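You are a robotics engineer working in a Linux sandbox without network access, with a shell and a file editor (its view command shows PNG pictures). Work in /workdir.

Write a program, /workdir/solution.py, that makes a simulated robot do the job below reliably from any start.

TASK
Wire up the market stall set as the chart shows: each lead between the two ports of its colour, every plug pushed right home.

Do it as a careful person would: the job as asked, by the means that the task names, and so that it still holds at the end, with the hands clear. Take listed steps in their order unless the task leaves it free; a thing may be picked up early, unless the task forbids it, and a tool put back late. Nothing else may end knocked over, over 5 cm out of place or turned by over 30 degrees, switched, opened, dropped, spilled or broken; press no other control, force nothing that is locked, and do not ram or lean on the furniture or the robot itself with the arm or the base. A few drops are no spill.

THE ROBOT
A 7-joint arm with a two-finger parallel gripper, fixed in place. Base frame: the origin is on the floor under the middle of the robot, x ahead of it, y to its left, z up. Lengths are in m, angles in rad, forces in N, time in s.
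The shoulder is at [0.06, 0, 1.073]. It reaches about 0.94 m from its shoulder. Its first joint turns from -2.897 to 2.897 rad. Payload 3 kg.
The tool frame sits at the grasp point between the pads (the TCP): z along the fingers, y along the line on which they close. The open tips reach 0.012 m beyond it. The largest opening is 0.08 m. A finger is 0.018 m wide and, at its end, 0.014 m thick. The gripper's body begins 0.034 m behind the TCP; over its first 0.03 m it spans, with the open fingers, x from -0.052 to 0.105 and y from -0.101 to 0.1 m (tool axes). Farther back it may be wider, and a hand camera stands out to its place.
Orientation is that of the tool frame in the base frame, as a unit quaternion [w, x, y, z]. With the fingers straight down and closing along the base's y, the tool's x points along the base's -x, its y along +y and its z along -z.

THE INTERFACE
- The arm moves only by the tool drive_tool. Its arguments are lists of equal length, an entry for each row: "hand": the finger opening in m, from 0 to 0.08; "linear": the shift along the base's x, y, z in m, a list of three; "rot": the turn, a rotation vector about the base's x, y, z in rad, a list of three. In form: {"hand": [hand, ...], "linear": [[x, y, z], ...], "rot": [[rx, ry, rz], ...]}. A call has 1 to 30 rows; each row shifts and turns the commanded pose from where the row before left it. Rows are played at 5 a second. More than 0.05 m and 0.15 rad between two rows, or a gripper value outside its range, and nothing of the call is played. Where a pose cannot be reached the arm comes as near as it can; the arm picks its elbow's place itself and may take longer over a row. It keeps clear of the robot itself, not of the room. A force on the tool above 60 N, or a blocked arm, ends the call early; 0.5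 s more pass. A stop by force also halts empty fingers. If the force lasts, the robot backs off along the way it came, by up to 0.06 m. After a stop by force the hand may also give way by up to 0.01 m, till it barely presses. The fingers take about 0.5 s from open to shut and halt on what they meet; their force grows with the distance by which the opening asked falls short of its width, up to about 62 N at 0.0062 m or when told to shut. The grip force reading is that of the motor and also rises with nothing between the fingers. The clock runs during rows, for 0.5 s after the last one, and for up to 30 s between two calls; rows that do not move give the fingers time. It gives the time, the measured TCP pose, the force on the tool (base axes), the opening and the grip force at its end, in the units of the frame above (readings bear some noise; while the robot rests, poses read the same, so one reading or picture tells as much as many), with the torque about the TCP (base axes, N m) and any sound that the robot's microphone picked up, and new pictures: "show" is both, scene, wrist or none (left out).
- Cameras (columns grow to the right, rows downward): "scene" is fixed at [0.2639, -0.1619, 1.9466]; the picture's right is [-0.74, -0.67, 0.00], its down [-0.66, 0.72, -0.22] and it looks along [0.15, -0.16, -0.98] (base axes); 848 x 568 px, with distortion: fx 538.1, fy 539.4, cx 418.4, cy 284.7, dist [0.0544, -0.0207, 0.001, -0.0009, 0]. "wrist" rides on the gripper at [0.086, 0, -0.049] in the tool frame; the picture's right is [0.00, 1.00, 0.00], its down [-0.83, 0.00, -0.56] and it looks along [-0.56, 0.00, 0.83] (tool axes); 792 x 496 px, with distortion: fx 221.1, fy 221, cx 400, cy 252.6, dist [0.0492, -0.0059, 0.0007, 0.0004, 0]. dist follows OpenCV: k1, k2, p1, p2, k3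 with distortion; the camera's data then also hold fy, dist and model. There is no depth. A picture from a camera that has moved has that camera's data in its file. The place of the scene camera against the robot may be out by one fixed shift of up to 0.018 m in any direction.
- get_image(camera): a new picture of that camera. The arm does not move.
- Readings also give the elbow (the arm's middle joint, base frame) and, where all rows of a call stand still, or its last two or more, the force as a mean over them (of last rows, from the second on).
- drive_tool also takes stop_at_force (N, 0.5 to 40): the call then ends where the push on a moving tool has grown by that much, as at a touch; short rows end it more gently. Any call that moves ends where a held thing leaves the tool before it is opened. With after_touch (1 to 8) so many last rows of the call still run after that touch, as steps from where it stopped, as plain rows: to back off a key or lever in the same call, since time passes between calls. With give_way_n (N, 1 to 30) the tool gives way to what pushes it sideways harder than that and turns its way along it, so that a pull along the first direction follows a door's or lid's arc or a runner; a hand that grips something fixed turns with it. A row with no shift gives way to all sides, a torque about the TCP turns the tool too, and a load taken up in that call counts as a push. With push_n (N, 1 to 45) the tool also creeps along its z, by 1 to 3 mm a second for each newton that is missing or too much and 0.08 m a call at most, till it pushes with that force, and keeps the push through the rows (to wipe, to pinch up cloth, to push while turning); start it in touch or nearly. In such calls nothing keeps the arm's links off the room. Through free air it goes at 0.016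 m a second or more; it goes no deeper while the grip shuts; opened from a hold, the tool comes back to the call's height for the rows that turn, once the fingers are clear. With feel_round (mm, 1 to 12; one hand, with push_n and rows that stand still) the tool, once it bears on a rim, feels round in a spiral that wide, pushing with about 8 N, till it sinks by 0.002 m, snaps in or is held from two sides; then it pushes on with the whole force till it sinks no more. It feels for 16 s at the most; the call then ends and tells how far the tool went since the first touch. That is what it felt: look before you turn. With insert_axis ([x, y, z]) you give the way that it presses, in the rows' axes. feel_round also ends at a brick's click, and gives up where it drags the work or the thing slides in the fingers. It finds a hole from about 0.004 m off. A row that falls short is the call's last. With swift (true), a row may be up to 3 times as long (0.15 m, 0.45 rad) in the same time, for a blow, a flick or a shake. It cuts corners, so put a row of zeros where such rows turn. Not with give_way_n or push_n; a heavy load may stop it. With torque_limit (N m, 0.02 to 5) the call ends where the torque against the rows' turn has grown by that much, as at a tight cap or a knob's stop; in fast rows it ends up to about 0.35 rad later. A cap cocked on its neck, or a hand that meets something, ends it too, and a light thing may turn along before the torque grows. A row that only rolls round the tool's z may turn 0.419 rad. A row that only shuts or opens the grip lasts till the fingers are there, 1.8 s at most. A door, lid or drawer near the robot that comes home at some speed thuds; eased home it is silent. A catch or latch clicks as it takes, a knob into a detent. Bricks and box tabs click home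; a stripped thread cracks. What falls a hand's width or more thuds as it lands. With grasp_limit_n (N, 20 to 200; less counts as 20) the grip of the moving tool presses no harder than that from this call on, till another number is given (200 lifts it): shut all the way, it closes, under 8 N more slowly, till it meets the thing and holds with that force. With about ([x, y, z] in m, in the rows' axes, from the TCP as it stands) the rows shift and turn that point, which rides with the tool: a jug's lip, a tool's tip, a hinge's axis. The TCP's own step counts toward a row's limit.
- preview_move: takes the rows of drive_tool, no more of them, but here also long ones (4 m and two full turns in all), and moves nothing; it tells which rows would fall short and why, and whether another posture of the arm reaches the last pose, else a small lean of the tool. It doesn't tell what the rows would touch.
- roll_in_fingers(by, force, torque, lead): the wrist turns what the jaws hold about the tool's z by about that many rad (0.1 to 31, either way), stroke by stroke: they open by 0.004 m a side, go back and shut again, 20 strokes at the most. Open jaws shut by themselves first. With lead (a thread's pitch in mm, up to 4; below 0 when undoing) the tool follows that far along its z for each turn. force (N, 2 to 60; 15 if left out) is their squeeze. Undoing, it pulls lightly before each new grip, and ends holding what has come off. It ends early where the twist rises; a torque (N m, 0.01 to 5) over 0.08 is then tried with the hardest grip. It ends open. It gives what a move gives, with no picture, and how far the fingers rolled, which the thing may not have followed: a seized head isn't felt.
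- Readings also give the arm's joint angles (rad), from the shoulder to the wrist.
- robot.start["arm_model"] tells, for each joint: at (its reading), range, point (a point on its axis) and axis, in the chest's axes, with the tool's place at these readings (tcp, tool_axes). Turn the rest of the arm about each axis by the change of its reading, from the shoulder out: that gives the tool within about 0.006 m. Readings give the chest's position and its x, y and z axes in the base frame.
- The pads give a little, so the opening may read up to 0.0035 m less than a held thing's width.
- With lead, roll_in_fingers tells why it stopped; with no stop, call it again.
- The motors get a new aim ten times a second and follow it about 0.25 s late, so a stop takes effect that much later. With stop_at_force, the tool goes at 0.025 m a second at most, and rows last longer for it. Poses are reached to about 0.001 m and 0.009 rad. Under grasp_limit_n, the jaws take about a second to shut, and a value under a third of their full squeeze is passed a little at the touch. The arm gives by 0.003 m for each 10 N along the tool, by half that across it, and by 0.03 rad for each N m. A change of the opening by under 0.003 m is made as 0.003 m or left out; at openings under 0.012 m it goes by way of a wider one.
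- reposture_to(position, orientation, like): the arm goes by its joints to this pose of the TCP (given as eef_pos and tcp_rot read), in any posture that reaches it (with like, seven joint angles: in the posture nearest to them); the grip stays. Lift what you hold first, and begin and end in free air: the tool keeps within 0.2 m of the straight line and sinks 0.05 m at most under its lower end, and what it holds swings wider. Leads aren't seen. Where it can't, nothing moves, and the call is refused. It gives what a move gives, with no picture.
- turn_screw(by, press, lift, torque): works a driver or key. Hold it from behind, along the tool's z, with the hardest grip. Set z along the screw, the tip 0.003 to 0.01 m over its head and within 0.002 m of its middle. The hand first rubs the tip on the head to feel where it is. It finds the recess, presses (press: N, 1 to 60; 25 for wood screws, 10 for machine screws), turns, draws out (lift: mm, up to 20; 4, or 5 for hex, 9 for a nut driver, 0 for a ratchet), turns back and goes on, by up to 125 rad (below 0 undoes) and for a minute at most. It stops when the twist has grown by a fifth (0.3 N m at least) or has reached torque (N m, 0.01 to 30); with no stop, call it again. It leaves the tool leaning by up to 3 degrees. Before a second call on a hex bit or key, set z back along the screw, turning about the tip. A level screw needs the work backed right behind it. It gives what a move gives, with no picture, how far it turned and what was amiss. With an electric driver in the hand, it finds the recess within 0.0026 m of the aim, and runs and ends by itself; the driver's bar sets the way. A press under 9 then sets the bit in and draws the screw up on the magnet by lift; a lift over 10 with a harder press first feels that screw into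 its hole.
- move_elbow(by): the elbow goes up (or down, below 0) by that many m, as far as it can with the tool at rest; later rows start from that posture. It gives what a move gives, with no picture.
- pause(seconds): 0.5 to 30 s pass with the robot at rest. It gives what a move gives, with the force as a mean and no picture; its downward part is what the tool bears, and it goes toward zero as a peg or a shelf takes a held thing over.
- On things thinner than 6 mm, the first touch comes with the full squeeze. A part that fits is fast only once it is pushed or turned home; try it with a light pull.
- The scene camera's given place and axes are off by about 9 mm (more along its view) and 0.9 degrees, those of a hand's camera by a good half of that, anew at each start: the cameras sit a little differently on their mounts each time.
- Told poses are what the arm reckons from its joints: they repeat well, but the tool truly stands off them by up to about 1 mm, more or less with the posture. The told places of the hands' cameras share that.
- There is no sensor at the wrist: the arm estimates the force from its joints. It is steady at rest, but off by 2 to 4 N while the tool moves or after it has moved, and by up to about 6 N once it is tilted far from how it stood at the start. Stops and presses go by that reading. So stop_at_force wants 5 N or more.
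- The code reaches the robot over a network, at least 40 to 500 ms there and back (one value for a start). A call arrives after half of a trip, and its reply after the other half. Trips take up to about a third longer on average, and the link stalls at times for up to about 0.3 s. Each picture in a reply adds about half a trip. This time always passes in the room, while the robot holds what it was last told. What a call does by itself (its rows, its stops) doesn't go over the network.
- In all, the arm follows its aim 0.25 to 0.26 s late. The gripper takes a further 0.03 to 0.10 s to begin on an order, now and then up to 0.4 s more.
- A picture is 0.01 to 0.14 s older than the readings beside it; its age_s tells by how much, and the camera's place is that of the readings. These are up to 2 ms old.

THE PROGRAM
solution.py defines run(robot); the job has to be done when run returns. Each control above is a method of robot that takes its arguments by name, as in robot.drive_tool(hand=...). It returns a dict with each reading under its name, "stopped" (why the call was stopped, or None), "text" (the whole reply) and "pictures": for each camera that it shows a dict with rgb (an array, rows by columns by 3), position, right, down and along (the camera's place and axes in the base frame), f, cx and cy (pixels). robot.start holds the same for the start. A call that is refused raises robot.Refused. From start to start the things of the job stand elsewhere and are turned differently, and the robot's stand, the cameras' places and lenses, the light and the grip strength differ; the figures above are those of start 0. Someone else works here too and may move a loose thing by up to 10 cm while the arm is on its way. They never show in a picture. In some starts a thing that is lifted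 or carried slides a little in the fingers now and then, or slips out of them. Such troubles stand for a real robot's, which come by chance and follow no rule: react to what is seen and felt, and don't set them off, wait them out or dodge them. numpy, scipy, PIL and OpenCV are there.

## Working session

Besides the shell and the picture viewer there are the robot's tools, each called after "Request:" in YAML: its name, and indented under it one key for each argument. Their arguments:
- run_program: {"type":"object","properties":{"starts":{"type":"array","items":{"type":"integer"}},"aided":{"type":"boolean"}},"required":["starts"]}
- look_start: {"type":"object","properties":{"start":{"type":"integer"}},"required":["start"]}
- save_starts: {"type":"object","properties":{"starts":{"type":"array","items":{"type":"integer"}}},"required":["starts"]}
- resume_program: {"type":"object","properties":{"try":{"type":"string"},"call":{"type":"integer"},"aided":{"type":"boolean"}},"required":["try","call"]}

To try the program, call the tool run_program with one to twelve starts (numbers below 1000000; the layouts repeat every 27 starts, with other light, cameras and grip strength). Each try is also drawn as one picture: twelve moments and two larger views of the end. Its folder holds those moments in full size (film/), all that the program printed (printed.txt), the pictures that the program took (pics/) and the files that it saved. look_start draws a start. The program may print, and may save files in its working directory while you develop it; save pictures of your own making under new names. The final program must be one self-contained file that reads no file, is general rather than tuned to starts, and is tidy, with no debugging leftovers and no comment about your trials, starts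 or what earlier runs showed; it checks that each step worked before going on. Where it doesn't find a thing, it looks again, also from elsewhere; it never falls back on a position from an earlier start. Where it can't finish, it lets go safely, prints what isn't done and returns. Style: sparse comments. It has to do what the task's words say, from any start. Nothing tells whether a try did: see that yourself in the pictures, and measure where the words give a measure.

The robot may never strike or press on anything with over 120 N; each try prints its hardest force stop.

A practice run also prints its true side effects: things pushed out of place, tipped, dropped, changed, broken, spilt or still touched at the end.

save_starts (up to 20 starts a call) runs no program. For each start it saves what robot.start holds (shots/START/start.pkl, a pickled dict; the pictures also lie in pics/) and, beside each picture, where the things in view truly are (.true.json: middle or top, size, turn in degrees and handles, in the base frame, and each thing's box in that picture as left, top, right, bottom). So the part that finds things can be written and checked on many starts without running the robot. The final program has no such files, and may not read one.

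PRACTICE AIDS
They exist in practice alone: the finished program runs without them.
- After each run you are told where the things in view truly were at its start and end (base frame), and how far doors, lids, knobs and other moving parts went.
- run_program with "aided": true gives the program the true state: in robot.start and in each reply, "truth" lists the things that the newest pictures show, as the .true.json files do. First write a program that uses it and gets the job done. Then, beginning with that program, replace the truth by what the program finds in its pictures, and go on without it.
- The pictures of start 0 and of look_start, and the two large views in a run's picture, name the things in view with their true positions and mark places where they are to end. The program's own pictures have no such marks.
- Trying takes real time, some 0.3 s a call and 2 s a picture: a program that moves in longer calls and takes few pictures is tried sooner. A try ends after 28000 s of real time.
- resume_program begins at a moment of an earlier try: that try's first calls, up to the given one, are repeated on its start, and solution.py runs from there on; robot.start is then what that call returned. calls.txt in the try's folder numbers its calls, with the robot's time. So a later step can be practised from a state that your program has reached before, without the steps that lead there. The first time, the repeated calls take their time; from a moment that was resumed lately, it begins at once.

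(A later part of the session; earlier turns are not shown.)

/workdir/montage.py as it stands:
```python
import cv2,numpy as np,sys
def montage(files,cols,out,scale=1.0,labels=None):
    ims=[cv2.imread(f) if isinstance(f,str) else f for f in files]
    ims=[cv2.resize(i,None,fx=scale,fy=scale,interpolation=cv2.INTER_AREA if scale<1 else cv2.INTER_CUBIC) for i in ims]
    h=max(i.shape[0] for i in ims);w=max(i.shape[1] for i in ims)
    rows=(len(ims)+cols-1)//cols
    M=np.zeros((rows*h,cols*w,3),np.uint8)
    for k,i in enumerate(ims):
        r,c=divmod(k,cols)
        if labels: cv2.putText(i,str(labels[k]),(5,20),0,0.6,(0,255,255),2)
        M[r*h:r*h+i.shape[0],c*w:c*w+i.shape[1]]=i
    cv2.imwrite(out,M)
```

```bash
cd /workdir && cat src/20_ports* src/25_calib* src/30_leads* src/35_plugs*
```

```text
# ---------------------------------------------------------------- ports

PATCH = np.array([0.0, 0.030, 0.026])
SQUARE = np.array([[0, 1, 1], [0, -1, 1], [0, -1, -1], [0, 1, -1]]) / 2.0
PORT_HUES = [(-60, 78), (78, 180), (180, 280)]


def edge_offsets(image, uv, normal, reach):
    """How far out along the normals an image falls from 1 to 0, and its values either side."""
    steps = np.arange(-reach, reach + 0.01, 0.25)
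    profile = sample(image, uv[:, None] + steps[:, None] * normal[:, None])
    inner, outer = profile[:, :3].mean(1), profile[:, -3:].mean(1)
    share = (profile - outer[:, None]) / np.maximum(inner - outer, 0.2)[:, None]
    return np.clip((share - 0.2) / 0.6, 0, 1).sum(1) * 0.25 - reach - 0.125, inner, outer


def sharpen_quad(view, quad):
    middle = quad.mean(0)
    ring = np.r_[quad, (quad + np.roll(quad, 1, 0)) / 2] - middle
    colour, ground = (np.median(sample(view.rgb, middle + out * ring), 0) for out in (0.7, 1.35))
    image = contrast(view.rgb, colour, ground + 40)
    for _ in range(3):
        lines = []
        sides = np.linalg.norm(quad - np.roll(quad, -1, 0), axis=1)
        if sides.min() < 5:
            return None
        for a, b, length in zip(quad, np.roll(quad, -1, 0), sides):
            normal = np.array([b[1] - a[1], a[0] - b[0]]) / length
            depth = normal @ (a - quad.mean(0))
            normal *= np.sign(depth)
            uv = a + np.linspace(0.18, 0.82, max(6, int(length * 0.7)))[:, None] * (b - a)
            reach = np.clip(np.round(abs(depth) * 1.6) / 4, 2, 4)
            n = view.to_plane(uv + edge_offsets(image, uv, normal[None], reach)[0][:, None] * normal)
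            across = np.linalg.svd(n - n.mean(0), full_matrices=False)[2][1]
            if np.std(n @ across) * view.focal[0] > 0.35:
                return None
            lines.append([*across, -across @ n.mean(0)])
        corners = np.cross(np.roll(lines, 1, 0), lines)
        if np.abs(corners[:, 2]).min() < 0.2:
            return None
        quad = view.to_pixels(corners[:, :2] / corners[:, 2:])
    return quad


def patch_corners(pose):
    return pose[:3] + (PATCH * SQUARE) @ frame(pose[3]).T


def measure_patch(view, quad):
    rays = view.rays(quad)
    rays /= np.linalg.norm(rays, axis=1, keepdims=True)
    yaw = bearing(rays.mean(0))
    local = rays @ frame(yaw)
    by_side = np.argsort(local[:, 1] / local[:, 0])
    right, left = (sorted(pair, key=lambda i: local[i, 2]) for pair in (by_side[:2], by_side[2:]))
    quad = quad[[left[1], right[1], right[0], left[0]]]
    guess = view.place + rays.mean(0) * PATCH[1] * 1.2 / np.linalg.norm(rays[0] - rays[2])
    fit = least_squares(lambda x: (view.project(patch_corners(x)) - quad).ravel(), [*guess, yaw],
                        x_scale=[0.01, 0.01, 0.01, 0.3], max_nfev=30)
    size = np.sqrt(cv2.contourArea(np.float32(quad)))
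    if np.abs(fit.fun).max() > 0.5 + 0.02 * size:
        return None
    up, side = np.mgrid[-0.009:0.00901:0.0005, -0.011:0.01101:0.0005]
    uv = view.project(fit.x[:3] + np.stack([0 * up, side, up], -1) @ frame(fit.x[3]).T)
    hsv = sample(view.hsv, uv)
    rim = (np.abs(up) > 0.0075) | (np.abs(side) > 0.0095)
    chroma = hsv[..., 1] * hsv[..., 2]
    dark = np.clip(1 - chroma / np.median(chroma[rim]), 0, 1)
    if dark[np.hypot(up, side) < 0.0015].mean() < 0.25:
        return None
    return {"hue": np.median(hsv[..., 0][rim]), "hole": dark[~rim].sum() * 0.25, "quad": quad, "size": size,
            "pose": fit.x, "view": view}


def find_patches(view):
    """Upright coloured patches with a dark hole in the middle."""
    found = []
    for hues in PORT_HUES:
        for contour in cv2.findContours(view.mask(hues, 0.38, 6), cv2.RETR_EXTERNAL, cv2.CHAIN_APPROX_SIMPLE)[0]:
            hull = cv2.convexHull(contour)
            area = cv2.contourArea(hull)
            if not 70 < area < 12000 or cv2.contourArea(contour) < 0.75 * area or len(hull) < 4:
                continue
            quad = cv2.approxPolyN(hull.astype(np.float32), 4).reshape(-1, 2).astype(float)
            quad = sharpen_quad(view, quad) if len(quad) == 4 and view.shows(quad, 5).all() else None
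            found.append(None if quad is None else measure_patch(view, quad))
    return [patch for patch in found if patch]


def group_patches(patches, level):
    """Sightings of one port together; what is far above the table is no port."""
    groups = []
    for patch in sorted(patches, key=lambda p: np.linalg.norm(p["pose"][:3] - p["view"].place)):
        place = patch["pose"][:3]
        if abs(place[2] - level - PORT_HEIGHT) > 0.05 or np.linalg.norm(place - patch["view"].place) > 0.48:
            continue
        gaps = [np.linalg.norm(group[0]["pose"][:3] - place) for group in groups]
        if min(gaps, default=1) < 0.028:
            groups[int(np.argmin(gaps))].append(patch)
        elif min(gaps, default=1) > 0.042:
            groups.append([patch])
    return groups


# the middles of the pads in the tool frame when the hand is wide open
PADS = np.array([[0.0003, 0.045, 0.0017], [0.0003, -0.045, 0.0017]])


def find_pads(views, near):
    """The pixels of the open fingers' black pads, which are all that stays dark from view to view."""
    grey = np.max([cv2.cvtColor(view.rgb, cv2.COLOR_RGB2GRAY) for view in views], 0)
    around = lattice(range(-45, 46), range(-45, 46))
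    dark, pale = np.percentile(sample(grey, near[:, None] + around), [8, 55])
    _, _, stats, middles = cv2.connectedComponentsWithStats(
        cv2.morphologyEx(np.uint8(grey < 0.62 * dark + 0.38 * pale), cv2.MORPH_OPEN, disc(2)))
    middles = middles[(stats[:, 4] > 1000) & (stats[:, 4] < 5000)]
    gaps = np.linalg.norm(middles[None] - near[:, None], axis=2)
    return middles[gaps.argmin(1)] if gaps.min(1, initial=99).max() < 60 else None


def adjust(groups, lens, mount=None):
    """Port poses from all their sightings. Given the camera's shift for each turn on its mount, that is found too."""
    patches = [patch for group in groups for patch in group]
    owner = np.repeat(np.arange(len(groups)), [len(group) for group in groups])
    places = np.array([p["view"].told_place for p in patches])
    axes = np.array([p["view"].told_axes for p in patches])
    quads = np.array([p["quad"] for p in patches])
    outward = np.sign(quads - quads.mean(1, keepdims=True))

    def misfit(x):
        error = x[:6] if mount else lens.error
        ports = x[6:].reshape(-1, 5)
        corners = np.array([patch_corners(port) for port in ports])[owner]
        c = (np.einsum("nkj,nji->nki", corners - places[:, None], axes) - error[:3]) @ turn(error[3:])
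        off = patches[0]["view"].to_pixels(c[..., :2] / c[..., 2:]) + outward * ports[owner, 4, None, None] - quads
        shift = off.mean(1, keepdims=True)
        astray = np.tile(x[:3] - mount(x[3:6]), 25) * 200 if mount else []
        adjust.off = off  #DBG
        return np.r_[shift.ravel(), 0.7 * (off - shift).ravel(), 10 * x[:6], 0.3 * ports[:, 4], astray]

    guess = np.r_[lens.error, np.ravel([[*group[0]["pose"], 0] for group in groups])]
    x = least_squares(misfit, guess, loss="soft_l1", f_scale=0.3, x_scale="jac", max_nfev=40).x
    if mount:
        lens.error = np.r_[mount(x[3:6]), x[3:6]]
        adjust.free = x[:3] - lens.error[:3]  #DBG
    return x[6:].reshape(-1, 5)[:, :4]


def calibrate(arm, views, groups):
    """Finds how the camera sits on its mount: its turn by the ports, its shift by the fingers."""
    view = views[-1]
    pads = arm.place + PADS @ arm.axes.T
    seen = find_pads(views, view.project(pads))
    if seen is None or not groups:
        return False
    pads = (pads - view.told_place) @ view.told_axes
    seen = np.column_stack([view.to_plane(seen), [1, 1]])

    def mount(twist):
        rays = seen @ turn(twist).T
        rays /= rays[:, 2:]
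        return pads.mean(0) - rays.mean(0) * np.ptp(pads[:, 0]) / np.ptp(rays[:, 0])

    adjust(groups, arm.lens, mount)
    return True


def unlikeness(group, colour):
    """Print and light shift a port's hue a good deal, so the size of its hole counts as well."""
    near = group[:3]
    hue, hole = np.median([p["hue"] for p in near]), np.median([p["hole"] for p in near])
    return ((hue - KINDS[colour].hue) / 14) ** 2 + ((hole - KINDS[colour].hole) / 16) ** 2


def row_frame(points):
    """Middle and heading of a row of points; the heading points across it, away from the robot."""
    middle = points.mean(0)
    across = np.linalg.svd((points - middle)[:, :2], full_matrices=False)[2][1]
    return middle, bearing(across * np.sign(across @ middle[:2]))


# ---------------------------------------------------------------- leads

def lead_pixels(view):
    """Coloured pixels with bare table round them."""
    s, v = view.hsv[..., 1], view.hsv[..., 2]
    bare = cv2.blur(((s < 0.2) & (v > 0.3)).astype(np.float32), (25, 25)) > 0.55
    return {colour: view.mask(kind.hues, fringe=0) & bare for colour, kind in KINDS.items()}


def locate_leads(first, second):
    """The level on which two views of the leads agree, and the leads' points on it."""
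    seen, again = lead_pixels(first), lead_pixels(second)
    best = (None, np.zeros((0, 3)))
    for z in np.arange(first.place[2] - 0.65, first.place[2] - 0.15, 0.004):
        points = []
        for colour in KINDS:
            p = first.on_level(np.argwhere(seen[colour])[::2, ::-1], z)
            agree = sample(again[colour].astype(np.float32), second.project(p)) > 0.5
            points.append(p[agree & (np.linalg.norm(p[:, :2], axis=1) < 1.0)])
        points = np.concatenate(points)
        if len(points) > len(best[1]):
            best = (z, points)
    return best[0], np.unique(np.round(best[1] / 0.01), axis=0) * 0.01


CORNERS = lattice(*[(-0.5, 0.5)] * 3)
# doubt in a plug's place (along its own axes) and in its angles
FLAT = (0.01, 0.01, 0.0005, 0.3, 0.02, 0.02)
LYING = (0.01, 0.01, 0.002, 0.3, 0.06, 0.06)
HELD = (0.0005, 0.002, 0.003, 0.002, 0.01, 0.06)
SEATED = (0.005, 0.002, 0.001, 0.03, 0.02, 0.05)
PRINTED = (0.005, 0.002, 0.0005, 0.03, 0.001, 0.001)


class Plug:
    """A plug's body, or another box of its colour: its middle, and its yaw, pitch and roll."""

    def __init__(self, colour, place, angles, size=None):
        self.colour, self.kind = colour, KINDS[colour]
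        self.place, self.angles = np.array(place, float), np.array(angles, float)
        self.yaw, self.axes = self.angles[0], frame(*angles)
        self.size = np.array([BODY, self.kind.width, self.kind.height]) if size is None else size
        self.match = 0.0

    def at(self, along):
        """The point of the axis that lies so far ahead of the body's rear end."""
        return self.place + np.multiply.outer(np.subtract(along, BODY / 2), self.axes[:, 0])

    def corners(self, grown=0.0):
        return self.place + (CORNERS * (self.size + 2 * grown)) @ self.axes.T

    def gap(self, points):
        return box_gap((points - self.place) @ self.axes, (-self.size / 2, self.size / 2 + [self.kind.nose, 0, 0]))

    def is_at(self, other):
        return self.gap(other.place[None]) < 0.004

    def tail(self, grown=0.0):
        return self.at(-0.008) + (CORNERS * (np.array([0.016, 0.005, 0.004]) + 2 * grown)) @ self.axes.T


def fill_hull(image, points, value):
    cv2.fillConvexPoly(image, cv2.convexHull(np.int32(np.round(points * 16))), value, shift=4)


def outline(view, plug, covers):
    """Points of the silhouette that no cover hides, as weights on the corners, and the outward normals there."""
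    uv = view.project(plug.corners())
    hull = cv2.convexHull(np.float32(uv), returnPoints=False).ravel()
    weights, normals = [], []
    for a, b in zip(hull, np.roll(hull, -1)):
        length = np.linalg.norm(uv[b] - uv[a])
        normal = np.array([uv[b, 1] - uv[a, 1], uv[a, 0] - uv[b, 0]]) / max(length, 1e-6)
        for share in np.linspace(0.12, 0.88, min(int(0.75 * length), 40)):
            weights.append((1 - share) * np.eye(8)[a] + share * np.eye(8)[b])
            normals.append(normal * np.sign(normal @ (uv[a] - uv.mean(0))))
    weights, normals = np.reshape(weights, (-1, 8)), np.reshape(normals, (-1, 2))
    clear = view.shows(weights @ uv, 4)
    for cover in covers:
        hull = cv2.convexHull(np.float32(view.project(cover)))
        clear &= np.array([cv2.pointPolygonTest(hull, tuple(p), False) < 0 for p in weights @ uv + 1.5 * normals], bool)
    return weights[clear], normals[clear]


def fit_plug(plug, views, slack, covers=()):
    """Fits the body's silhouette to the views."""
    def posed(x):
        return Plug(plug.colour, plug.place + plug.axes @ x[:3], plug.angles + x[3:6], plug.size)

    def misfit(x):
        corners = posed(x).corners(x[6] - BEVEL)
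        return np.concatenate([((view.project(w @ corners) - uv) * n).sum(1) for view, w, n, uv in edges])

    x, scale = np.zeros(7), np.r_[slack, 0.0002]
    tints = [view.tint(plug.colour, view.project(plug.corners())) for view in views]
    for reach in (4, 3, 2.5, 2.5):
        edges, count, now = [], 0, posed(x)
        for view, tint in zip(views, tints):
            weights, normals = outline(view, now, [now.tail(0.0012), *covers])
            uv = view.project(weights @ now.corners(x[6] - BEVEL))
            offset, inner, outer = edge_offsets(tint, uv, normals, reach)
            good = (inner > 0.25) & (np.abs(outer) < 0.35 * inner)
            edges.append((view, weights[good], normals[good], (uv + offset[:, None] * normals)[good]))
            count += len(uv)
        x = least_squares(lambda x: np.r_[misfit(x), np.tile(x / scale, 9) / 3], x, x_scale=scale,
                          loss="soft_l1", f_scale=0.4, max_nfev=6).x
    fitted = posed(x)
    fitted.match = (np.abs(misfit(x)) < 0.8).sum() / max(count, 20)
    fitted.grown = x[6]  #DBG
    return fitted


def fit_seated(port, views):
    """The port's patch and the plug in it, each fitted where the other does not adjoin it."""
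    angles = [port.yaw, 0, 0]
    patch = Plug(port.colour, port.place, angles, PATCH + 2 * BEVEL)
    guesses = (Plug(port.colour, port.at(ahead - BODY / 2), [port.yaw, 0, port.roll]) for ahead in (0, -0.005, -0.01, 0.005))
    plug = max((fit_plug(guess, views, SEATED, [patch.corners(0.001)]) for guess in guesses), key=lambda fit: fit.match)
    covers = [plug.corners(0.001), plug.tail(0.001)]
    patch = max((fit_plug(Plug(port.colour, place, angles, patch.size), views, PRINTED, covers)
                 for place in (port.place, plug.at(BODY))), key=lambda fit: fit.match)
    return patch, plug


def spot_plugs(view, ground):
    """The plugs that lie on a grid of table points 1 mm apart."""
    uv = view.project(ground + 0.006 * UP)
    masks = {colour: sample(mask, uv) for colour, mask in view.leads.items()}
    bare = 1 - sum(masks.values())
    across = np.column_stack([ground[0, 1] - ground[0, 0], ground[1, 0] - ground[0, 0]]) * 1e6
    plugs = []
    for colour, mask in masks.items():
        bulk = cv2.GaussianBlur(mask, (0, 0), 5) * (cv2.blur(mask, (61, 61)) < 0.5)
        for _ in range(5):
            _, peak, _, cell = cv2.minMaxLoc(bulk)
            if peak < 0.45:
                break
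            cv2.circle(bulk, cell, 22, 0, -1)
            own, empty = (cv2.getRectSubPix(image, (91, 91), cell) for image in (mask, bare))
            place = ground[cell[::-1]] + KINDS[colour].height / 2 * UP
            guesses = []
            for yaw in np.arange(24) * np.pi / 12:
                plug = Plug(colour, place, [yaw, 0, 0])
                shape = np.zeros((71, 71), np.float32)
                for part in (plug.corners(), plug.tail()):
                    rays = part - view.place
                    flat = view.place + rays * (ground[0, 0, 2] + 0.006 - view.place[2]) / rays[:, 2:]
                    fill_hull(shape, (flat - place) @ across + 35, 1)
                score = (cv2.matchTemplate(own - empty, shape, cv2.TM_CCORR)
                         - cv2.matchTemplate(own, cv2.dilate(shape, disc(5)) - shape, cv2.TM_CCORR)) / shape.sum()
                _, best, _, shift = cv2.minMaxLoc(score)
                guesses.append((best, yaw, shift))
            score, yaw, shift = max(guesses)
            if score < 0.4:
                continue
            plug = Plug(colour, place + across @ np.subtract(shift, 10) * 1e-6, [yaw, 0, 0])
            plug = fit_plug(plug, [view], FLAT)
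            beyond = np.arange(0.002, 0.03, 0.002)
            wide = cv2.dilate(view.leads[colour], disc(2))
            behind, ahead = (sample(wide, view.project(plug.at(along))).sum() for along in (-beyond, BODY + beyond))
            if ahead > behind + 3:
                plug = fit_plug(Plug(colour, plug.place, [plug.yaw + np.pi, 0, 0]), [view], FLAT)
            plug.score = score  #DBG
            if plug.match > 0.45:
                plugs.append(plug)
    plugs.sort(key=lambda plug: -plug.match)
    return [p for i, p in enumerate(plugs) if not any(q.is_at(p) for q in plugs[:i])]


def trace_cable(view, plug, level):
    """Points 6 mm apart along the cable behind a plug, each with the heading towards the plug."""
    own = cv2.GaussianBlur(view.leads[plug.colour], (0, 0), 1.5)
    image = own + 0.25 * (sum(view.leads.values()) - view.leads[plug.colour])
    point, yaw, trace = plug.at(-0.01), plug.yaw, []
    for _ in range(20):
        bends = np.linspace(-0.4, 0.4, 17)
        sag = 0.15 * (level + CABLE / 2 - point[2])
        steps = np.array([sag * UP - 0.006 * heading(yaw + bend) for bend in bends])
        scores = sample(image, view.project(point + np.multiply.outer([0.7, 1.0, 1.5, 2.0], steps))).mean(0)
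        best = np.argmax(scores - 0.2 * np.abs(bends))
        if scores[best] < 0.2:
            break
        point, yaw = point + steps[best], yaw + bends[best]
        trace.append((point, yaw))
    return trace


def occupied(points, views, own=()):
    """Which points hold a piece of a lead, as far as the views agree; own are boxes to leave out."""
    maybe, seen = np.ones(len(points), bool), np.zeros(len(points), bool)
    for view in views:
        image = sum(view.leads.values())
        for corners in own:
            if ((corners - view.place) @ view.axes[:, 2]).min() > 0.01:
                fill_hull(image, view.project(corners), -1)
        uv = view.project(points)
        value = sample(image, np.round(uv))
        maybe &= (value != 0) | ~view.shows(uv)
        seen |= value > 0
    return maybe & seen
```

```bash
cd /workdir && ls runs | tail -12 && cat s2.py && python s2.py 030 | cut -c1-900
```

```text
026_start5
027_start5
028_start5
029_start7
030_start1
030_start10
030_start12
030_start2
030_start3
030_start6
030_start7
030_start9
# compact summary: drops the force trace of clean insertions
import sys,re,io,contextlib,glob,os
from sum import summarize
for pat in sys.argv[1:]:
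  for d in sorted(glob.glob('runs/'+pat+'*')):
    d=os.path.basename(d); b=io.StringIO()
    try:
        with contextlib.redirect_stdout(b): summarize(d)
    except Exception as e: print(d,'ERR',e)
    print('##',d,open('runs/%s/printed.txt'%d).read().strip()[-300:]); ok=[]
    for l in b.getvalue().splitlines():
        l=re.sub(r'( -?\d+\.\d:-?\d+)+\*( -?\d+\.\d:-?\d+)*',lambda m:' IN%d'%max(int(x) for x in re.findall(r':(-?\d+)',m.group(0))) if m.group(0).count(":")<15 else m.group(0),l)
        l=re.sub(r' S[a-z]-?0\.\d(?= |$)','',l).replace(' nosight','~').replace('  ',' ')
        m=re.fullmatch(r'#\d+ (\w)\d\.>(\d) \(-?\d+,-?\d+\|-?\d+,-?\d\) ?~? ?(DRAW\d+)?~? IN(\d+)',l)
        if m: ok.append('%s%s%s:%s'%(m.group(1),m.group(2),'d' if m.group(3) else '',m.group(4)))
        else:
            if ok: print('  ',*ok); ok=[]
            print(l)
## 030_start1 
   r9:23
#37 r0.>8 (-178,-122|64,1) D23/D6 SHIFTb [-77. -72.] touch
#47 r1.>8 (-70,-82|51,11) h(1.2 m0.6) IN20
   y5:22 y7:20 g6:24
#125 g0.>4 (-66,154|44,2) c4/trace SHIFTc [-239. 102.] touch
   g4:22 o0:19
#176 o0.>1 !REACH@177 UNW (-98,227|-34,1) IN19
   b2:18 b3:21
#239 i0 END oobbgygyrr 463.4 246
## 030_start10 
   g6:25 g4:24 b2:28
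#79 b0.>3 (-42,188|24,3) c4/trace SHIFTc [-203. 138.]
#88 b1.>3 (-136,103|-42,1) noprev !REACH@90 UNW DRAW46 IN24
#111 o0.>0 (-77,458|-7,1) ~ 1.6:-2 3.6:-1 4.7:2 7.9:3 8.3:5 8.3:-4 8.3:-4 8.3:-4 So5.2 IN24
   o1:29 y7d:38 y5:22 r9:23
#235 r0.>8 push battery 0.03 -0.45 0.01699999999999 touch Sr1.2(m0.39 0.17) push battery 0.03 -0.45 0.01699999999999 Sr-3.7(m0.33 0.99)
#245 r1.>8 (-200,-128|68,-1) DRAW27~~ IN32
#270 i0 Sr-1.2 Sy1.3 Sb1.0 END oobbgygyrr 497.6 279
## 030_start12 
#18 r0.>8 (-111,-248|-3,1) h(1.5 m0.7) IN35
   r9:22 y5:25 y7:31 g6:33
#123 g0.>4 (-52,119|36,1) c4/trace SHIFTc [-178.  98.]
   g4:23
#152 b0 !REACH@152 UNW.>3 (-110,222|-29,2) IN21
#175 b0.>2 (-63,294|20,3) 0.5:1 0.9:6 1.3:8 1.8:12 1.8:16 3.3:17 3.5:23 4.4:25 4.4:26 4.5:27 4.5:29 4.6:32 8.4:25* 8.5:31 8.5:37
   o0:24
#224 o0.>1 push drawer 0.006 0.0 -0.05 0.9760164333 push drawer 0.006 0.0 -0.05 0.9760164333 touch
#234 o1.>1 (-120,379|-6,2) 1.6:-1 2.5:-0 2.7:4 4.2:7 4.3:13 6.9:11 7.3:10 7.7:10 7.7:10 8.1:11 7.8:9 7.9:-2 7.8:-4 7.8:-3 So5.0 IN35
#277 i0 END oobbgygyrr 475.3 284
## 030_start2 
#18 r0.>9 push battery 0.03 -0.45 -0.103 10.221362 !STOP60@20 L L push battery 0.03 -0.45 -0.103 10.221362 touch L L push battery 0.026000000000000002 -0.45 touch L L
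#34 r1.>9 push battery 0.022 -0.45 -0.103 7.495665 !STOP60@36 L L push battery 0.018000000000000002 -0.45 !STOP60@41 L L push battery 0.014 -0.45 -0.103 4.769969 !STOP60@46 L L
#50 r2.>9 (-94,-285|25,1) ~ h(1.2 m0.4) IN27
   r8d:25 g4:23 g6:20 b2:25 b3:23 o0:24
#189 o0.>1 (-124,354|-12,2) 1.5:-1 2.2:1 3.5:4 6.3:5 7.2:9 8.2:10 9.4:10 9.8:10 10.1:8 10.2:7 10.0:-3 10.1:-6 10.0:-5 So2.5 IN30
   y7:25
#250 y0.>5 (-56,-70|8,3) D27/D25 DRAW90 SHIFTc [-214.  5.]
   y5:22
#280 i0 END oobbgygyrr 497.8 287
## 030_start3 
   o0:26 o1d:21
#64 r0.>9 (-95,-282|-18,3) h(1.3 m0.8) IN22
   r8:26 g4:20 g6:24 b3:21
#162 b0.>2 (-140,311|44,2) D34/b48 DRAW66 SHIFTc [-167. 259.]
   b2:25 y7:19
#212 y0.>5 (-78,-74|15,4) D113/D114 DRAW90 SHIFTc [-196.  2.] touch
#222 y1.>5 (-142,-86|20,3) D24/D46 DRAW66 SHIFTc [-167. -13.] !STOP60@230
#232 y2.>5 (-124,-12|22,8) ~~ L IN25
#255 i0 END oobbgygyrr 445.3 262
## 030_start6 
   y7:22 y5:18 r9:21 r8d:21 g6:20 g4:23 b2:20
#162 b0.>3 !REACH@163 UNW (-165,169|-41,1) IN17
   o0:22 o1:21
#230 i0 END oobbgygyrr 474.3 237
## 030_start7 Not done: no plug is home in the drawer's orange port.
Not done: no plug is home in the printer's orange port.
Not done: no plug is home in the till's green port.
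#25 r0.>9 handle 0.7232197523117065 -34.0000000000 slide 0.0 -0.05 32.0856365273261 L L handle 0.6349412202835083 -10.0000000000 slide -0.01 0.0 8.021409131831525 L L
#46 r1.>9 (-171,-195|-13,3) h(2.3 m0.7) IN16
#65 r0.>8 (-184,-98|87,-2) DRAW41 h(4.4 m0.4) 1.2:0 1.3:7 1.3:9 1.4:15 1.7:-1 2.3:3 3.3:5 4.4:11 4.9:17 5.8:22 6.6:27 6.6:32 6.6:36 7.0:33 7.2:35 7.4:33 7.6:32 7.7:34 7.8:-6 7.7:-3 7.7:-5 Sr2.2 IN34
   y7:41 y5:27
#163 g0 !REACH@163 UNW.>6 (-176,68|-34,2) IN28
   g4:27 b3:27 b2:36
#251 o0.>0 (-172,419|54,1) ~~~ L IN24
#274 o0.>1 push drawer 0.01 0.0 -0.05 1.62669405557
#279 o1.>1 (-64,355|46,4) c50/c42 SHIFTc [-178. 329.]
#288 o2.>1 (-62,367|43,9) c4/trace
#295 o3.>1 (-59,369|41,8) c49/c62 SHIFTb [-111. 344.]
#304 o4.... !STOP60@308 UNW....
#315 o5..........
#325 i0 Sr1.1 Sy0.1(m0.99 0.78) Sg0.8(m0.52 0.91) Sg1.0(m0.51 0.92) Sb1.4(m0.33 0.97) Sb0.8(m0.67 0.94) So-9.4(m0.41 1.00) So-5.2(m0.06 1.00) So0.0(m0.00 0.00) So0.0(m0.00 0.00)...
#342 o0..........
#352 o1..........
#362 o2..........
#372 o3..........
#382 o4..........
#392 o5..........
#402 g0..........
#412 g1..........
#422 g2..........
#432 g3..........
#442 g4..........
#452 g5..........
#462 i0 Sy0.2(m0.99 0.74) Sg1.0(m0.52 0.92) Sg0.7(m0.54 0.94) Sb0.6(m0.34 0.97) Sb0.2(m0.68 0.95) So-9.3(m0.41 1.00) So-4.7(m0.04 1.00) So0.0(m0.00 0.00) So0.0(m0.00 0.00)...
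#479 o0..........
#489 o1..........
#499 o2..........
#509 o3..........
#519 o4..........
#529 o5..........
#539 g0..........
#549 g1..........
#559 g2..........
#569 g3..........
#579 g4..........
#589 g5..........
#599 i0 Sy0.0(m0.98 0.77) Sg1.3(m0.52 0.94) Sg0.8(m0.53 0.94) Sb-0.3(m0.35 0.98) Sb1.0(m0.67 0.95) So-9.2(m0.41 1.00) So0.1(m0.05 1.00) So0.0(m0.00 0.00) So0.0(m0.00 0.00) handle 0.6238501667976379 -3.99999999999 handle 0.6493415832519531 -14.0 [ 0.1950 END --bb-ygyrr 1542.7 624
## 030_start9 
#18 o0 !REACH@18 UNW.>1 (-76,340|13,2) IN33
   o0:13 b3:24 b2:25
#104 r0.>8 (-118,-259|-23,-0) !REACH@107
#110 r1.>8 (-118,-259|-23,0) !REACH@113
#116 r2.>8 (-118,-259|-22,2) SHIFTb [-127. -284.]
#125 r3.>9 (-152,-338|-21,4) !REACH@128 IN19
   r8:28
#168 g0.>4 (-142,94|30,4) !REACH@171
#174 g1.>4 (-142,94|30,4) SHIFTb [-102.  94.]
   g4:24 g6:25 y5:16 y7:22
#262 i0 Sg1.0 END oobbgygyrr 479.0 269
```

```bash
cd /workdir && cat ed.py show.py t28.py t33.py mkexp.py; ls
```

```text
def sub(f,old,new):
    p='/workdir/src/'+f; import glob; p=glob.glob(p+'*')[0]; s=open(p).read()
    assert s.count(old)==1,(f,s.count(old),old[:60]); open(p,'w').write(s.replace(old,new))
def between(f,a,b,new):
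    import glob; p=glob.glob('/workdir/src/'+f+'*')[0]; s=open(p).read()
    assert s.count(a)==1,(f,s.count(a),a); i=s.index(a); j=s.index(b,i) if b else len(s); open(p,'w').write(s[:i]+new+s[j:])
from lib import *
d=sys.argv[1]; L=load(d)
idx=[i for i,r in enumerate(L) if 'wrist' in r['pictures']]
if len(sys.argv)>2:
    sel=eval(sys.argv[2]); idx=[i for i in idx if i in sel]
sc=float(sys.argv[3]) if len(sys.argv)>3 else 0.6
print(idx)
montage([L[i]['pictures']['wrist']['rgb'][::-1,::-1,::-1].copy() for i in idx],int(1600//(792*sc)),'viz/a.png',sc,labels=idx)
from lib import *
L=[]
for f in sorted(glob.glob('runs/'+sys.argv[1]+'/log[0-9]*.pkl')): L+=pickle.load(open(f,'rb'))
for i in eval(sys.argv[2]):
    r=L[i]; print(i,r['eef_pos'],r['tcp_rot'],r['wrist_force'],r['wrist_torque'],[{k:v for k,v in x.items() if k in('centre','yaw','tilt')} for x in truths(r) if sys.argv[3] in x['name']])
from lib import *
# true gap of each plug after its snap, fixed devices against the survey, loose ones against the device's middle
MID={'drawer':0.14,'till':0.09,'battery':0.1}
for d in sorted(sum((glob.glob('runs/%s*'%p) for p in sys.argv[1:]),[])):
    L=[]
    for f in sorted(glob.glob(d+'/log[0-9]*.pkl')): L+=pickle.load(open(f,'rb'))
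    S=pickle.load(open(d+'/survey.pkl','rb')); st=Stall(np.array([p[1] for p in S['ports'][1:-1]]))
    for i in (0,-1): st.ports[i].place,st.ports[i].yaw=S['ports'][i][1:]
    o=[]
    for k,p in enumerate(st.ports):
        g=[]
        for r in L[::-1]:
            t=true_seat(r,p)
            if not t: continue
            if p.device in MID:
                dev=[x for x in truths(r) if p.device in x['name']]
                if dev: g.append(p.local(np.array(dev[0]['centre']))[0]-MID[p.device]-t[0][0])
            else: g.append(-t[0][0])
            if g: break
        o.append('%s%d:%4.1f'%(p.colour[0],k,g[0]*1e3 if g else np.nan))
    print(d[5:].ljust(12),*o)
# mkexp.py RUNDIR EXPFILE : solution.py = src + survey literal + experiment
import sys,pickle,glob,numpy as np
S=pickle.load(open(sys.argv[1]+'/survey.pkl','rb'))
src=''.join(open(f).read() for f in sorted(glob.glob('src/*.py')))
src+='''
def resumed(robot):
    arm=Arm(robot); dbg_start(arm)
    arm.lens.error=np.array(%r); arm.lens.white=np.array(%r)
    P=%r
    stall=Stall(np.array([p[0] for p in P[1:-1]]))
    for i in (0,-1): stall.ports[i].place,stall.ports[i].yaw=np.array(P[i][0]),P[i][1]
    STATE.update(stall=stall,arm=arm); arm.stall=stall
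    if robot.start["grip_force"]>10: arm.hand=0.0
    return arm,stall
'''%(S['error'].tolist(),S['white'].tolist(),[(p[1].tolist(),float(p[2])) for p in S['ports']])
open('solution.py','w').write(src+open(sys.argv[2]).read())
base.py
build.sh
dbg.txt
ed.py
exp1.py
exp2.py
exp3.py
exp4.py
exp5.py
exp6.py
layouts.py
lib.py
lint.py
m1.py
m2.py
mkexp.py
montage.py
old_60_work.py
pics
runs
s2.py
shots
show.py
solution.py
src
start0
sum.py
t1.py
t10.py
t11.py
t12.py
t13.py
t14.py
t15.py
t16.py
t17.py
t18.py
t19.py
t2.py
t20.py
t21.py
t22.py
t23.py
t24.py
t25.py
t26.py
t27.py
t28.py
t29.py
t3.py
t30.py
t31.py
t32.py
t33.py
t4.py
t5.py
t6.py
t7.py
t8.py
t9.py
v.sh
viz
```

```bash
cd /workdir && python show.py runs/030_start7 "range(250,305)" 0.5 && awk '/#279 /,/#309 /' runs/030_start7/dbg.txt | cut -c1-170
```

```text
[251, 252, 256, 257, 258, 274, 277, 278, 279, 280, 288, 289, 295, 296, 304]
   #279 t=504.9 [0.8173 0.0941 0.8461] err [-0.7  0.8  0.7] F [-2.28  2.21 -0.39] w 0.0299 0.0 P  
  plugs o[-63. 355.] 45 m1.00
  port 1
   #280 t=508.5 [0.8249 0.1309 0.8088] err [-0.8  0.5  0.8] F [-2.92  3.1   2.14] w 0.0398 0.1 P  
  plug [-64.4 354.7   1.9] [45.6  3.8  2.5] 0.99
  grips c50 c42 c76 c4 c51 c47 c84 trace 20
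   preview every row is in reach
   #281 t=511.8 [0.7778 0.107  0.7655] err [-0.3  0.3 -0. ] F [-2.9  3.2  1.5] w 0.0127 0.0   
   #282 t=513.2 [0.7777 0.1069 0.7457] err [-0.7  0.5  0.2] F [-2.4  3.9  0.3] w 0.0127 0.0   
   #283 t=514.9 [0.7778 0.1069 0.7458] err [-0.6  0.5  0.3] F [-2.44  3.89  0.21] w 0.0016 57.6   
  SHIFTc [-178.  329.]
   #284 t=517.8 [0.7468 0.1663 0.7667] err [-0.   0.5  0.7] F [-1.3  0.6  0.9] w 0.0016 58.1   
   #285 t=519.2 [0.7469 0.1666 0.7462] err [0.1 0.8 0.2] F [-3.   1.5 -0.5] w 0.0016 57.8   
   #286 t=520.6 [0.7469 0.1666 0.7462] err [0.1 0.8 0.2] F [-3.03  1.41 -0.07] w 0.0125 0.0   
   #287 t=521.9 [0.739  0.1712 0.7941] err [-0.7  0.4  0.1] F [-2.9  1.4  0.5] w 0.0125 0.4   
== orange 2 t=522
   #288 t=523.9 [0.7735 0.0926 0.8455] err [-0.2  0.4  0.1] F [-2.45  1.05 -0.28] w 0.0296 0.1 P  
  plugs o[-59. 369.] 43 m0.92
  port 1
   #289 t=527.6 [0.8362 0.1405 0.8084] err [-0.4  0.4  0.4] F [-2.87  1.93  0.47] w 0.0395 0.0 P  
  plug [-62.  367.4   3.6] [43.3  9.3  3. ] 0.98
  grips c4 trace 20
   preview every row is in reach
   #290 t=530.9 [0.7713 0.1079 0.7647] err [-0.2  0.7  1.5] F [-2.5  2.7  1.1] w 0.0125 0.0   
   #291 t=532.5 [0.7719 0.107  0.7462] err [0.2 0.5 3.7] F [-4.2  2.1  3.5] w 0.0125 0.8   
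   #292 t=534.2 [0.7717 0.1079 0.7464] err [0.  1.4 3.9] F [-1.98  2.66  3.3 ] w 0.0 44.4   
   #293 t=536.2 [0.772  0.1077 0.7466] err [0.3 1.2 4.1] F [-1.87  2.57  0.63] w 0.013 0.0   
   #294 t=538.0 [0.7699 0.1068 0.7928] err [-0.8  0.5  0.3] F [-2.5  1.6 -0.5] w 0.013 0.0   
== orange 3 t=538
   #295 t=540.7 [0.8285 0.1029 0.8462] err [-0.3  0.6  0.8] F [-2.33  2.32  0.08] w 0.0299 0.0 P  
  plugs o[-57. 370.] 40 m1.00
  port 1
   #296 t=544.0 [0.8385 0.1409 0.8086] err [-0.3  1.   0.6] F [-3.52  2.8   0.11] w 0.04 0.0 P  
  plug [-59.  368.8   3.2] [40.6  8.3  2.3] 0.99
  grips c49 c62 b4 b4 c6 c41 c80 trace 20
   preview every row is in reach
   #297 t=548.7 [0.8557 0.1295 0.7707] err [-0.5  0.3  0.5] F [-3.8  2.8  1. ] w 0.0221 0.0   
   #298 t=550.4 [0.8561 0.1296 0.7505] err [-0.6  0.7  0.5] F [-1.9  2.9 -0.6] w 0.0221 0.2   
   #299 t=552.0 [0.8561 0.1295 0.7504] err [-0.6  0.6  0.4] F [-1.81  2.99 -0.47] w 0.0138 58.0   
  SHIFTb [-111.  344.]
   #300 t=556.7 [0.8104 0.1407 0.7716] err [0.2 1.3 0.9] F [-1.6  2.2  1.9] w 0.0138 58.3   
   #301 t=558.1 [0.8103 0.1398 0.7513] err [0.1 0.4 0.6] F [-2.9  0.9  1.9] w 0.0138 58.2   
   #302 t=559.5 [0.8103 0.14   0.7514] err [0.1 0.6 0.7] F [-2.92  1.2   1.3 ] w 0.0229 0.0   
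   #303 t=560.8 [0.802  0.1455 0.7982] err [-0.3  0.6 -0.1] F [-2.7  2.7  0.3] w 0.0229 0.1   
== orange 4 t=561
   #304 t=563.0 [0.7819 0.1035 0.8455] err [-0.5  0.3  0.1] F [-2.62  1.86 -0.44] w 0.0299 0.0 P  
  plugs
   #305 t=565.6 [0.7415 0.1712 0.8903] err [-0.1  0.6 -0.1] F [-1.57  2.04 -0.66] w 0.0299 0.0 P  
  plugs
   #306 t=569.4 [ 0.5522 -0.0985  0.8905] err [-0.4  1.5  0.1] F [ 1.49  5.14 -0.89] w 0.0302 1.5 P  
  plugs
   #307 t=573.2 [ 0.3642 -0.3675  0.8902] err [ 0.6  3.  -0.2] F [ 5.46  8.56 -1.64] w 0.0289 6.2 P  
  plugs
   #308 t=575.4 [ 0.3777 -0.4721  0.8864] err [ 8.3 12.3 -4. ] F [25.75 24.67 -7.2 ] w 0.0278 0.1 P stopped in row 6: the force on the tool passed its limit at 60 N (the 
   #309 t=577.9 [ 0.3353 -0.4397  1.0502] err [ 2.5  1.  -0.2] F [-3.9 -0.4  0.4] w 0.0307 0.1   
```

View /workdir/viz/a.png

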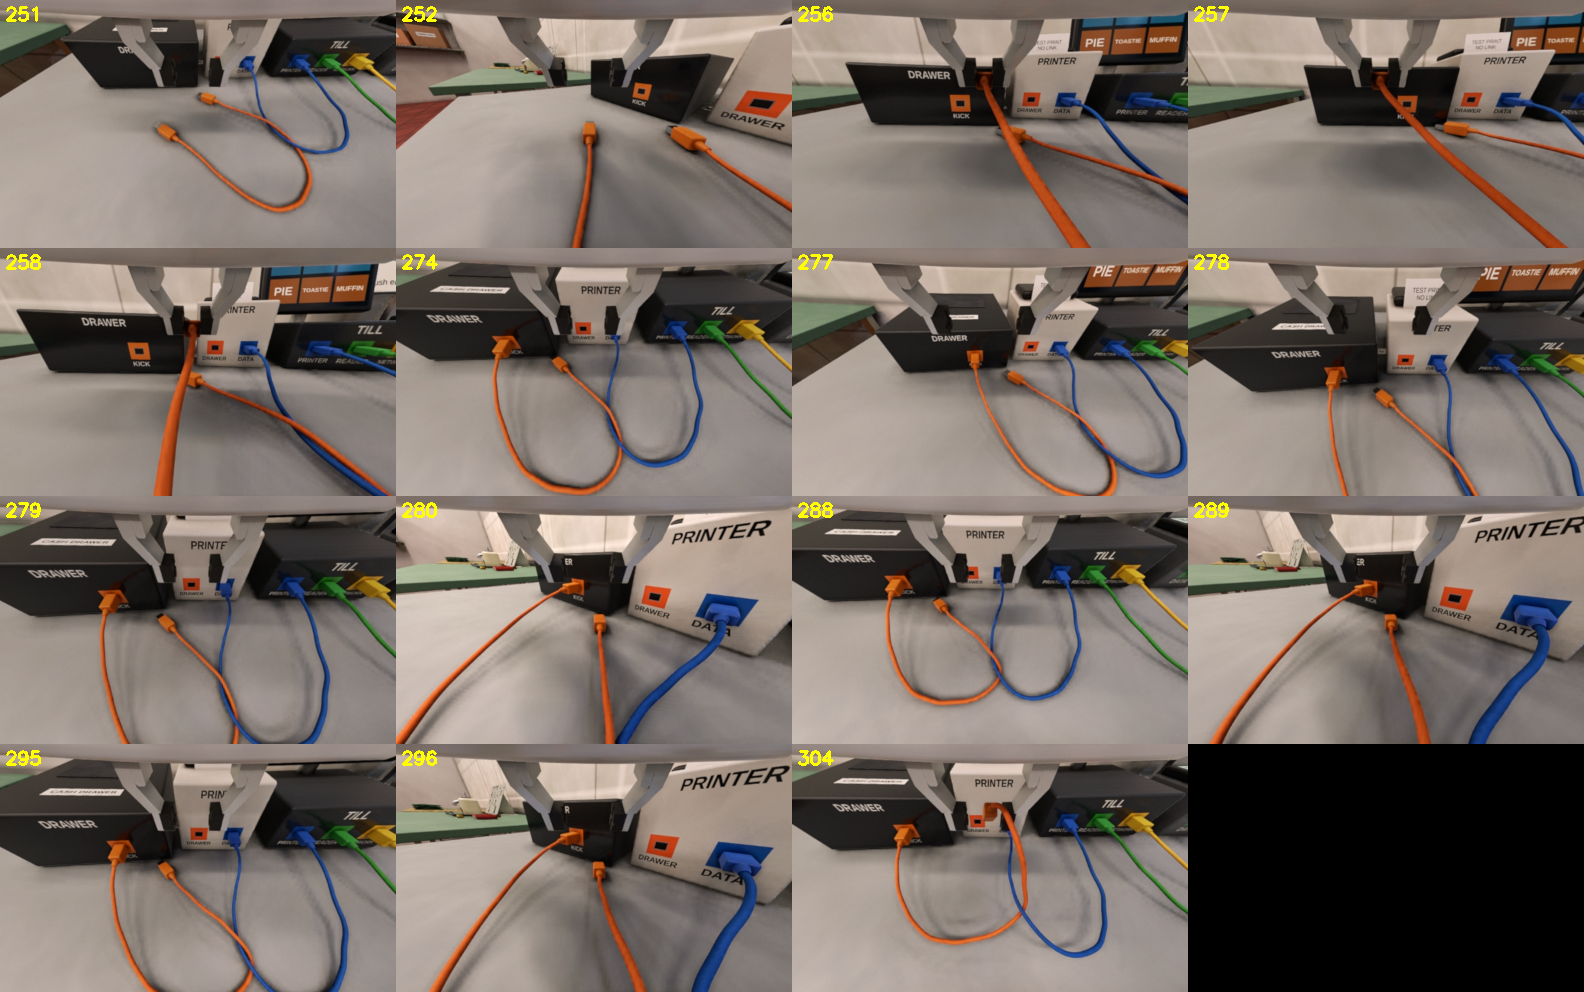

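```bash
cd /workdir && cat exp6.py | head -40; cat lib.py | head -70; grep -n "50[4-9]\.\|51[01]\." runs/030_start7/calls.txt | cut -c1-120 | head; python t28.py 030_start7 "[283,285,286,287,299,301,302,303]" "orange" | cut -c1-420
```

```text
def run(robot):
    arm,stall=resumed(robot)
    try:
        port=stall.ports[2]
        tip=(port.at(-0.008)-arm.place)@arm.axes
        s=Socket(arm,port,tip,TABLE_HOLDS[0])
        for left,up in ((0,0),(-1,0),(1,0),(0,1),(0,-1),(-0.5,0.5),(0,0)):
            s.trim=np.array([0,left,up])*0.001
            s.move(-0.003); s.rest_force=arm.force; arm.sounds.clear()
            print('\n',left,up,np.round(s.tip*1e3,1),end=' ')
            for d in np.arange(0.002,0.0125,0.002):
                s.move(d); print('%.1f:%.0f,%.0f,%.0f%s'%(s.tip[0]*1e3,*s.load,'*'*s.snapped),end=' ')
                if s.load[0]>25 or s.snapped: break
            for d in (0.006,0.003,0,-0.004,-0.008):
                s.move(d); print('<%.0f%s'%(s.load[0],arm.reply.get('heard','')),end=' ')
    finally: dbg_end(arm)
import glob,pickle,sys
exec(''.join(open(f).read() for f in sorted(glob.glob('/workdir/src/*.py'))))
from montage import montage
np.set_printoptions(suppress=True, linewidth=200, precision=4)
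def load(d):
    L=[]
    for f in sorted(glob.glob(d+'/log[0-9]*.pkl')): L+=pickle.load(open(f,'rb'))
    for r in L:
        for c,p in r['pictures'].items(): p['rgb']=cv2.imdecode(p['rgb'],1)
    return L
def setup(d):
    L=load(d); S=pickle.load(open(d+'/survey.pkl','rb'))
    lens=Lens(); lens.error=S['error']; lens.white=S['white']
    st=Stall(np.array([p[1] for p in S['ports'][1:-1]]))
    for i in (0,-1): st.ports[i].place,st.ports[i].yaw=S['ports'][i][1:]
    return L,lens,st
def truths(r):
    t=r.get('truth') or []
    if isinstance(t,dict): t=[x for v in t.values() for x in v]
    return t
def true_seat(r,port):
    for x in truths(r):
        if x['name']==port.colour+' plug':
            k=KINDS[port.colour]; l=port.local(np.array(x['centre']))+[(0.038-k.nose)/2,0,0]
            if np.linalg.norm(l)<0.02: return l,x
def draw_box(im,v,port,box,k,col=(255,0,255)):
    C=lattice(*zip(*box))
    for a,b in itertools.combinations(C,2):
        if (a!=b).sum()==1:
            P=port.place+np.linspace(a,b,12)@port.axes.T
            cv2.polylines(im,[np.int32(((v.project(P)+0.5)*k-0.5)*16)],False,col,1,cv2.LINE_AA,4)
290:290 504.9 s drive_tool
291:291 508.5 s drive_tool
292:292 509.6 s preview_move
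293:293 511.8 s drive_tool
625:625 1506.3 s drive_tool
626:626 1508.4 s drive_tool
283 [0.7778, 0.1069, 0.7458] [0.222, -0.092, 0.97, 0.021] [-2.5, 3.9, 0.3] [-0.51, -0.22, -0.19] [{'centre': [0.772, 0.163, 0.744]}, {'centre': [0.913, 0.178, 0.77], 'yaw': -119.0, 'tilt': 90}, {'centre': [0.856, 0.122, 0.739], 'yaw': -79.0, 'tilt': 84}]
285 [0.7469, 0.1666, 0.7462] [0.214, 0.292, 0.93, -0.069] [-3.0, 1.5, -0.5] [-0.29, -0.3, 0.08] [{'centre': [0.765, 0.173, 0.749]}, {'centre': [0.913, 0.178, 0.77], 'yaw': -119.0, 'tilt': 90}, {'centre': [0.81, 0.118, 0.741], 'yaw': 48.0, 'tilt': 90}]
286 [0.7469, 0.1666, 0.7462] [0.214, 0.292, 0.93, -0.069] [-3.0, 1.3, 0.0] [-0.25, -0.29, 0.1] [{'centre': [0.764, 0.173, 0.749]}, {'centre': [0.913, 0.178, 0.77], 'yaw': -119.0, 'tilt': 90}, {'centre': [0.808, 0.121, 0.74], 'yaw': 43.0, 'tilt': 90}]
287 [0.739, 0.1712, 0.7941] [0.214, 0.291, 0.93, -0.069] [-2.9, 1.4, 0.5] [-0.14, -0.17, -0.12] [{'centre': [0.762, 0.173, 0.759]}, {'centre': [0.913, 0.178, 0.77], 'yaw': -119.0, 'tilt': 90}, {'centre': [0.8, 0.14, 0.748], 'yaw': -34.0, 'tilt': 59}]
299 [0.8561, 0.1295, 0.7504] [0.246, -0.05, 0.968, 0.012] [-1.8, 3.0, -0.6] [-0.45, -0.19, -0.13] [{'centre': [0.779, 0.16, 0.744]}, {'centre': [0.913, 0.178, 0.77], 'yaw': -119.0, 'tilt': 90}, {'centre': [0.87, 0.13, 0.739], 'yaw': -85.0, 'tilt': 83}]
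301 [0.8103, 0.1398, 0.7513] [0.235, 0.287, 0.926, -0.073] [-2.9, 0.9, 1.9] [-0.17, -0.16, -0.03] [{'centre': [0.766, 0.163, 0.748]}, {'centre': [0.913, 0.178, 0.77], 'yaw': -119.0, 'tilt': 90}, {'centre': [0.821, 0.132, 0.74], 'yaw': -125.0, 'tilt': 83}]
302 [0.8103, 0.14, 0.7514] [0.235, 0.291, 0.924, -0.074] [-2.9, 1.3, 1.1] [-0.17, -0.26, 0.01] [{'centre': [0.774, 0.161, 0.748]}, {'centre': [0.913, 0.178, 0.77], 'yaw': -119.0, 'tilt': 90}, {'centre': [0.855, 0.134, 0.743], 'yaw': -88.0, 'tilt': 72}]
303 [0.802, 0.1455, 0.7982] [0.235, 0.291, 0.925, -0.075] [-2.7, 2.7, 0.3] [-0.38, -0.18, 0.06] [{'centre': [0.775, 0.165, 0.761]}, {'centre': [0.913, 0.178, 0.77], 'yaw': -119.0, 'tilt': 90}, {'centre': [0.839, 0.146, 0.773], 'yaw': -77.0, 'tilt': 49}]
```

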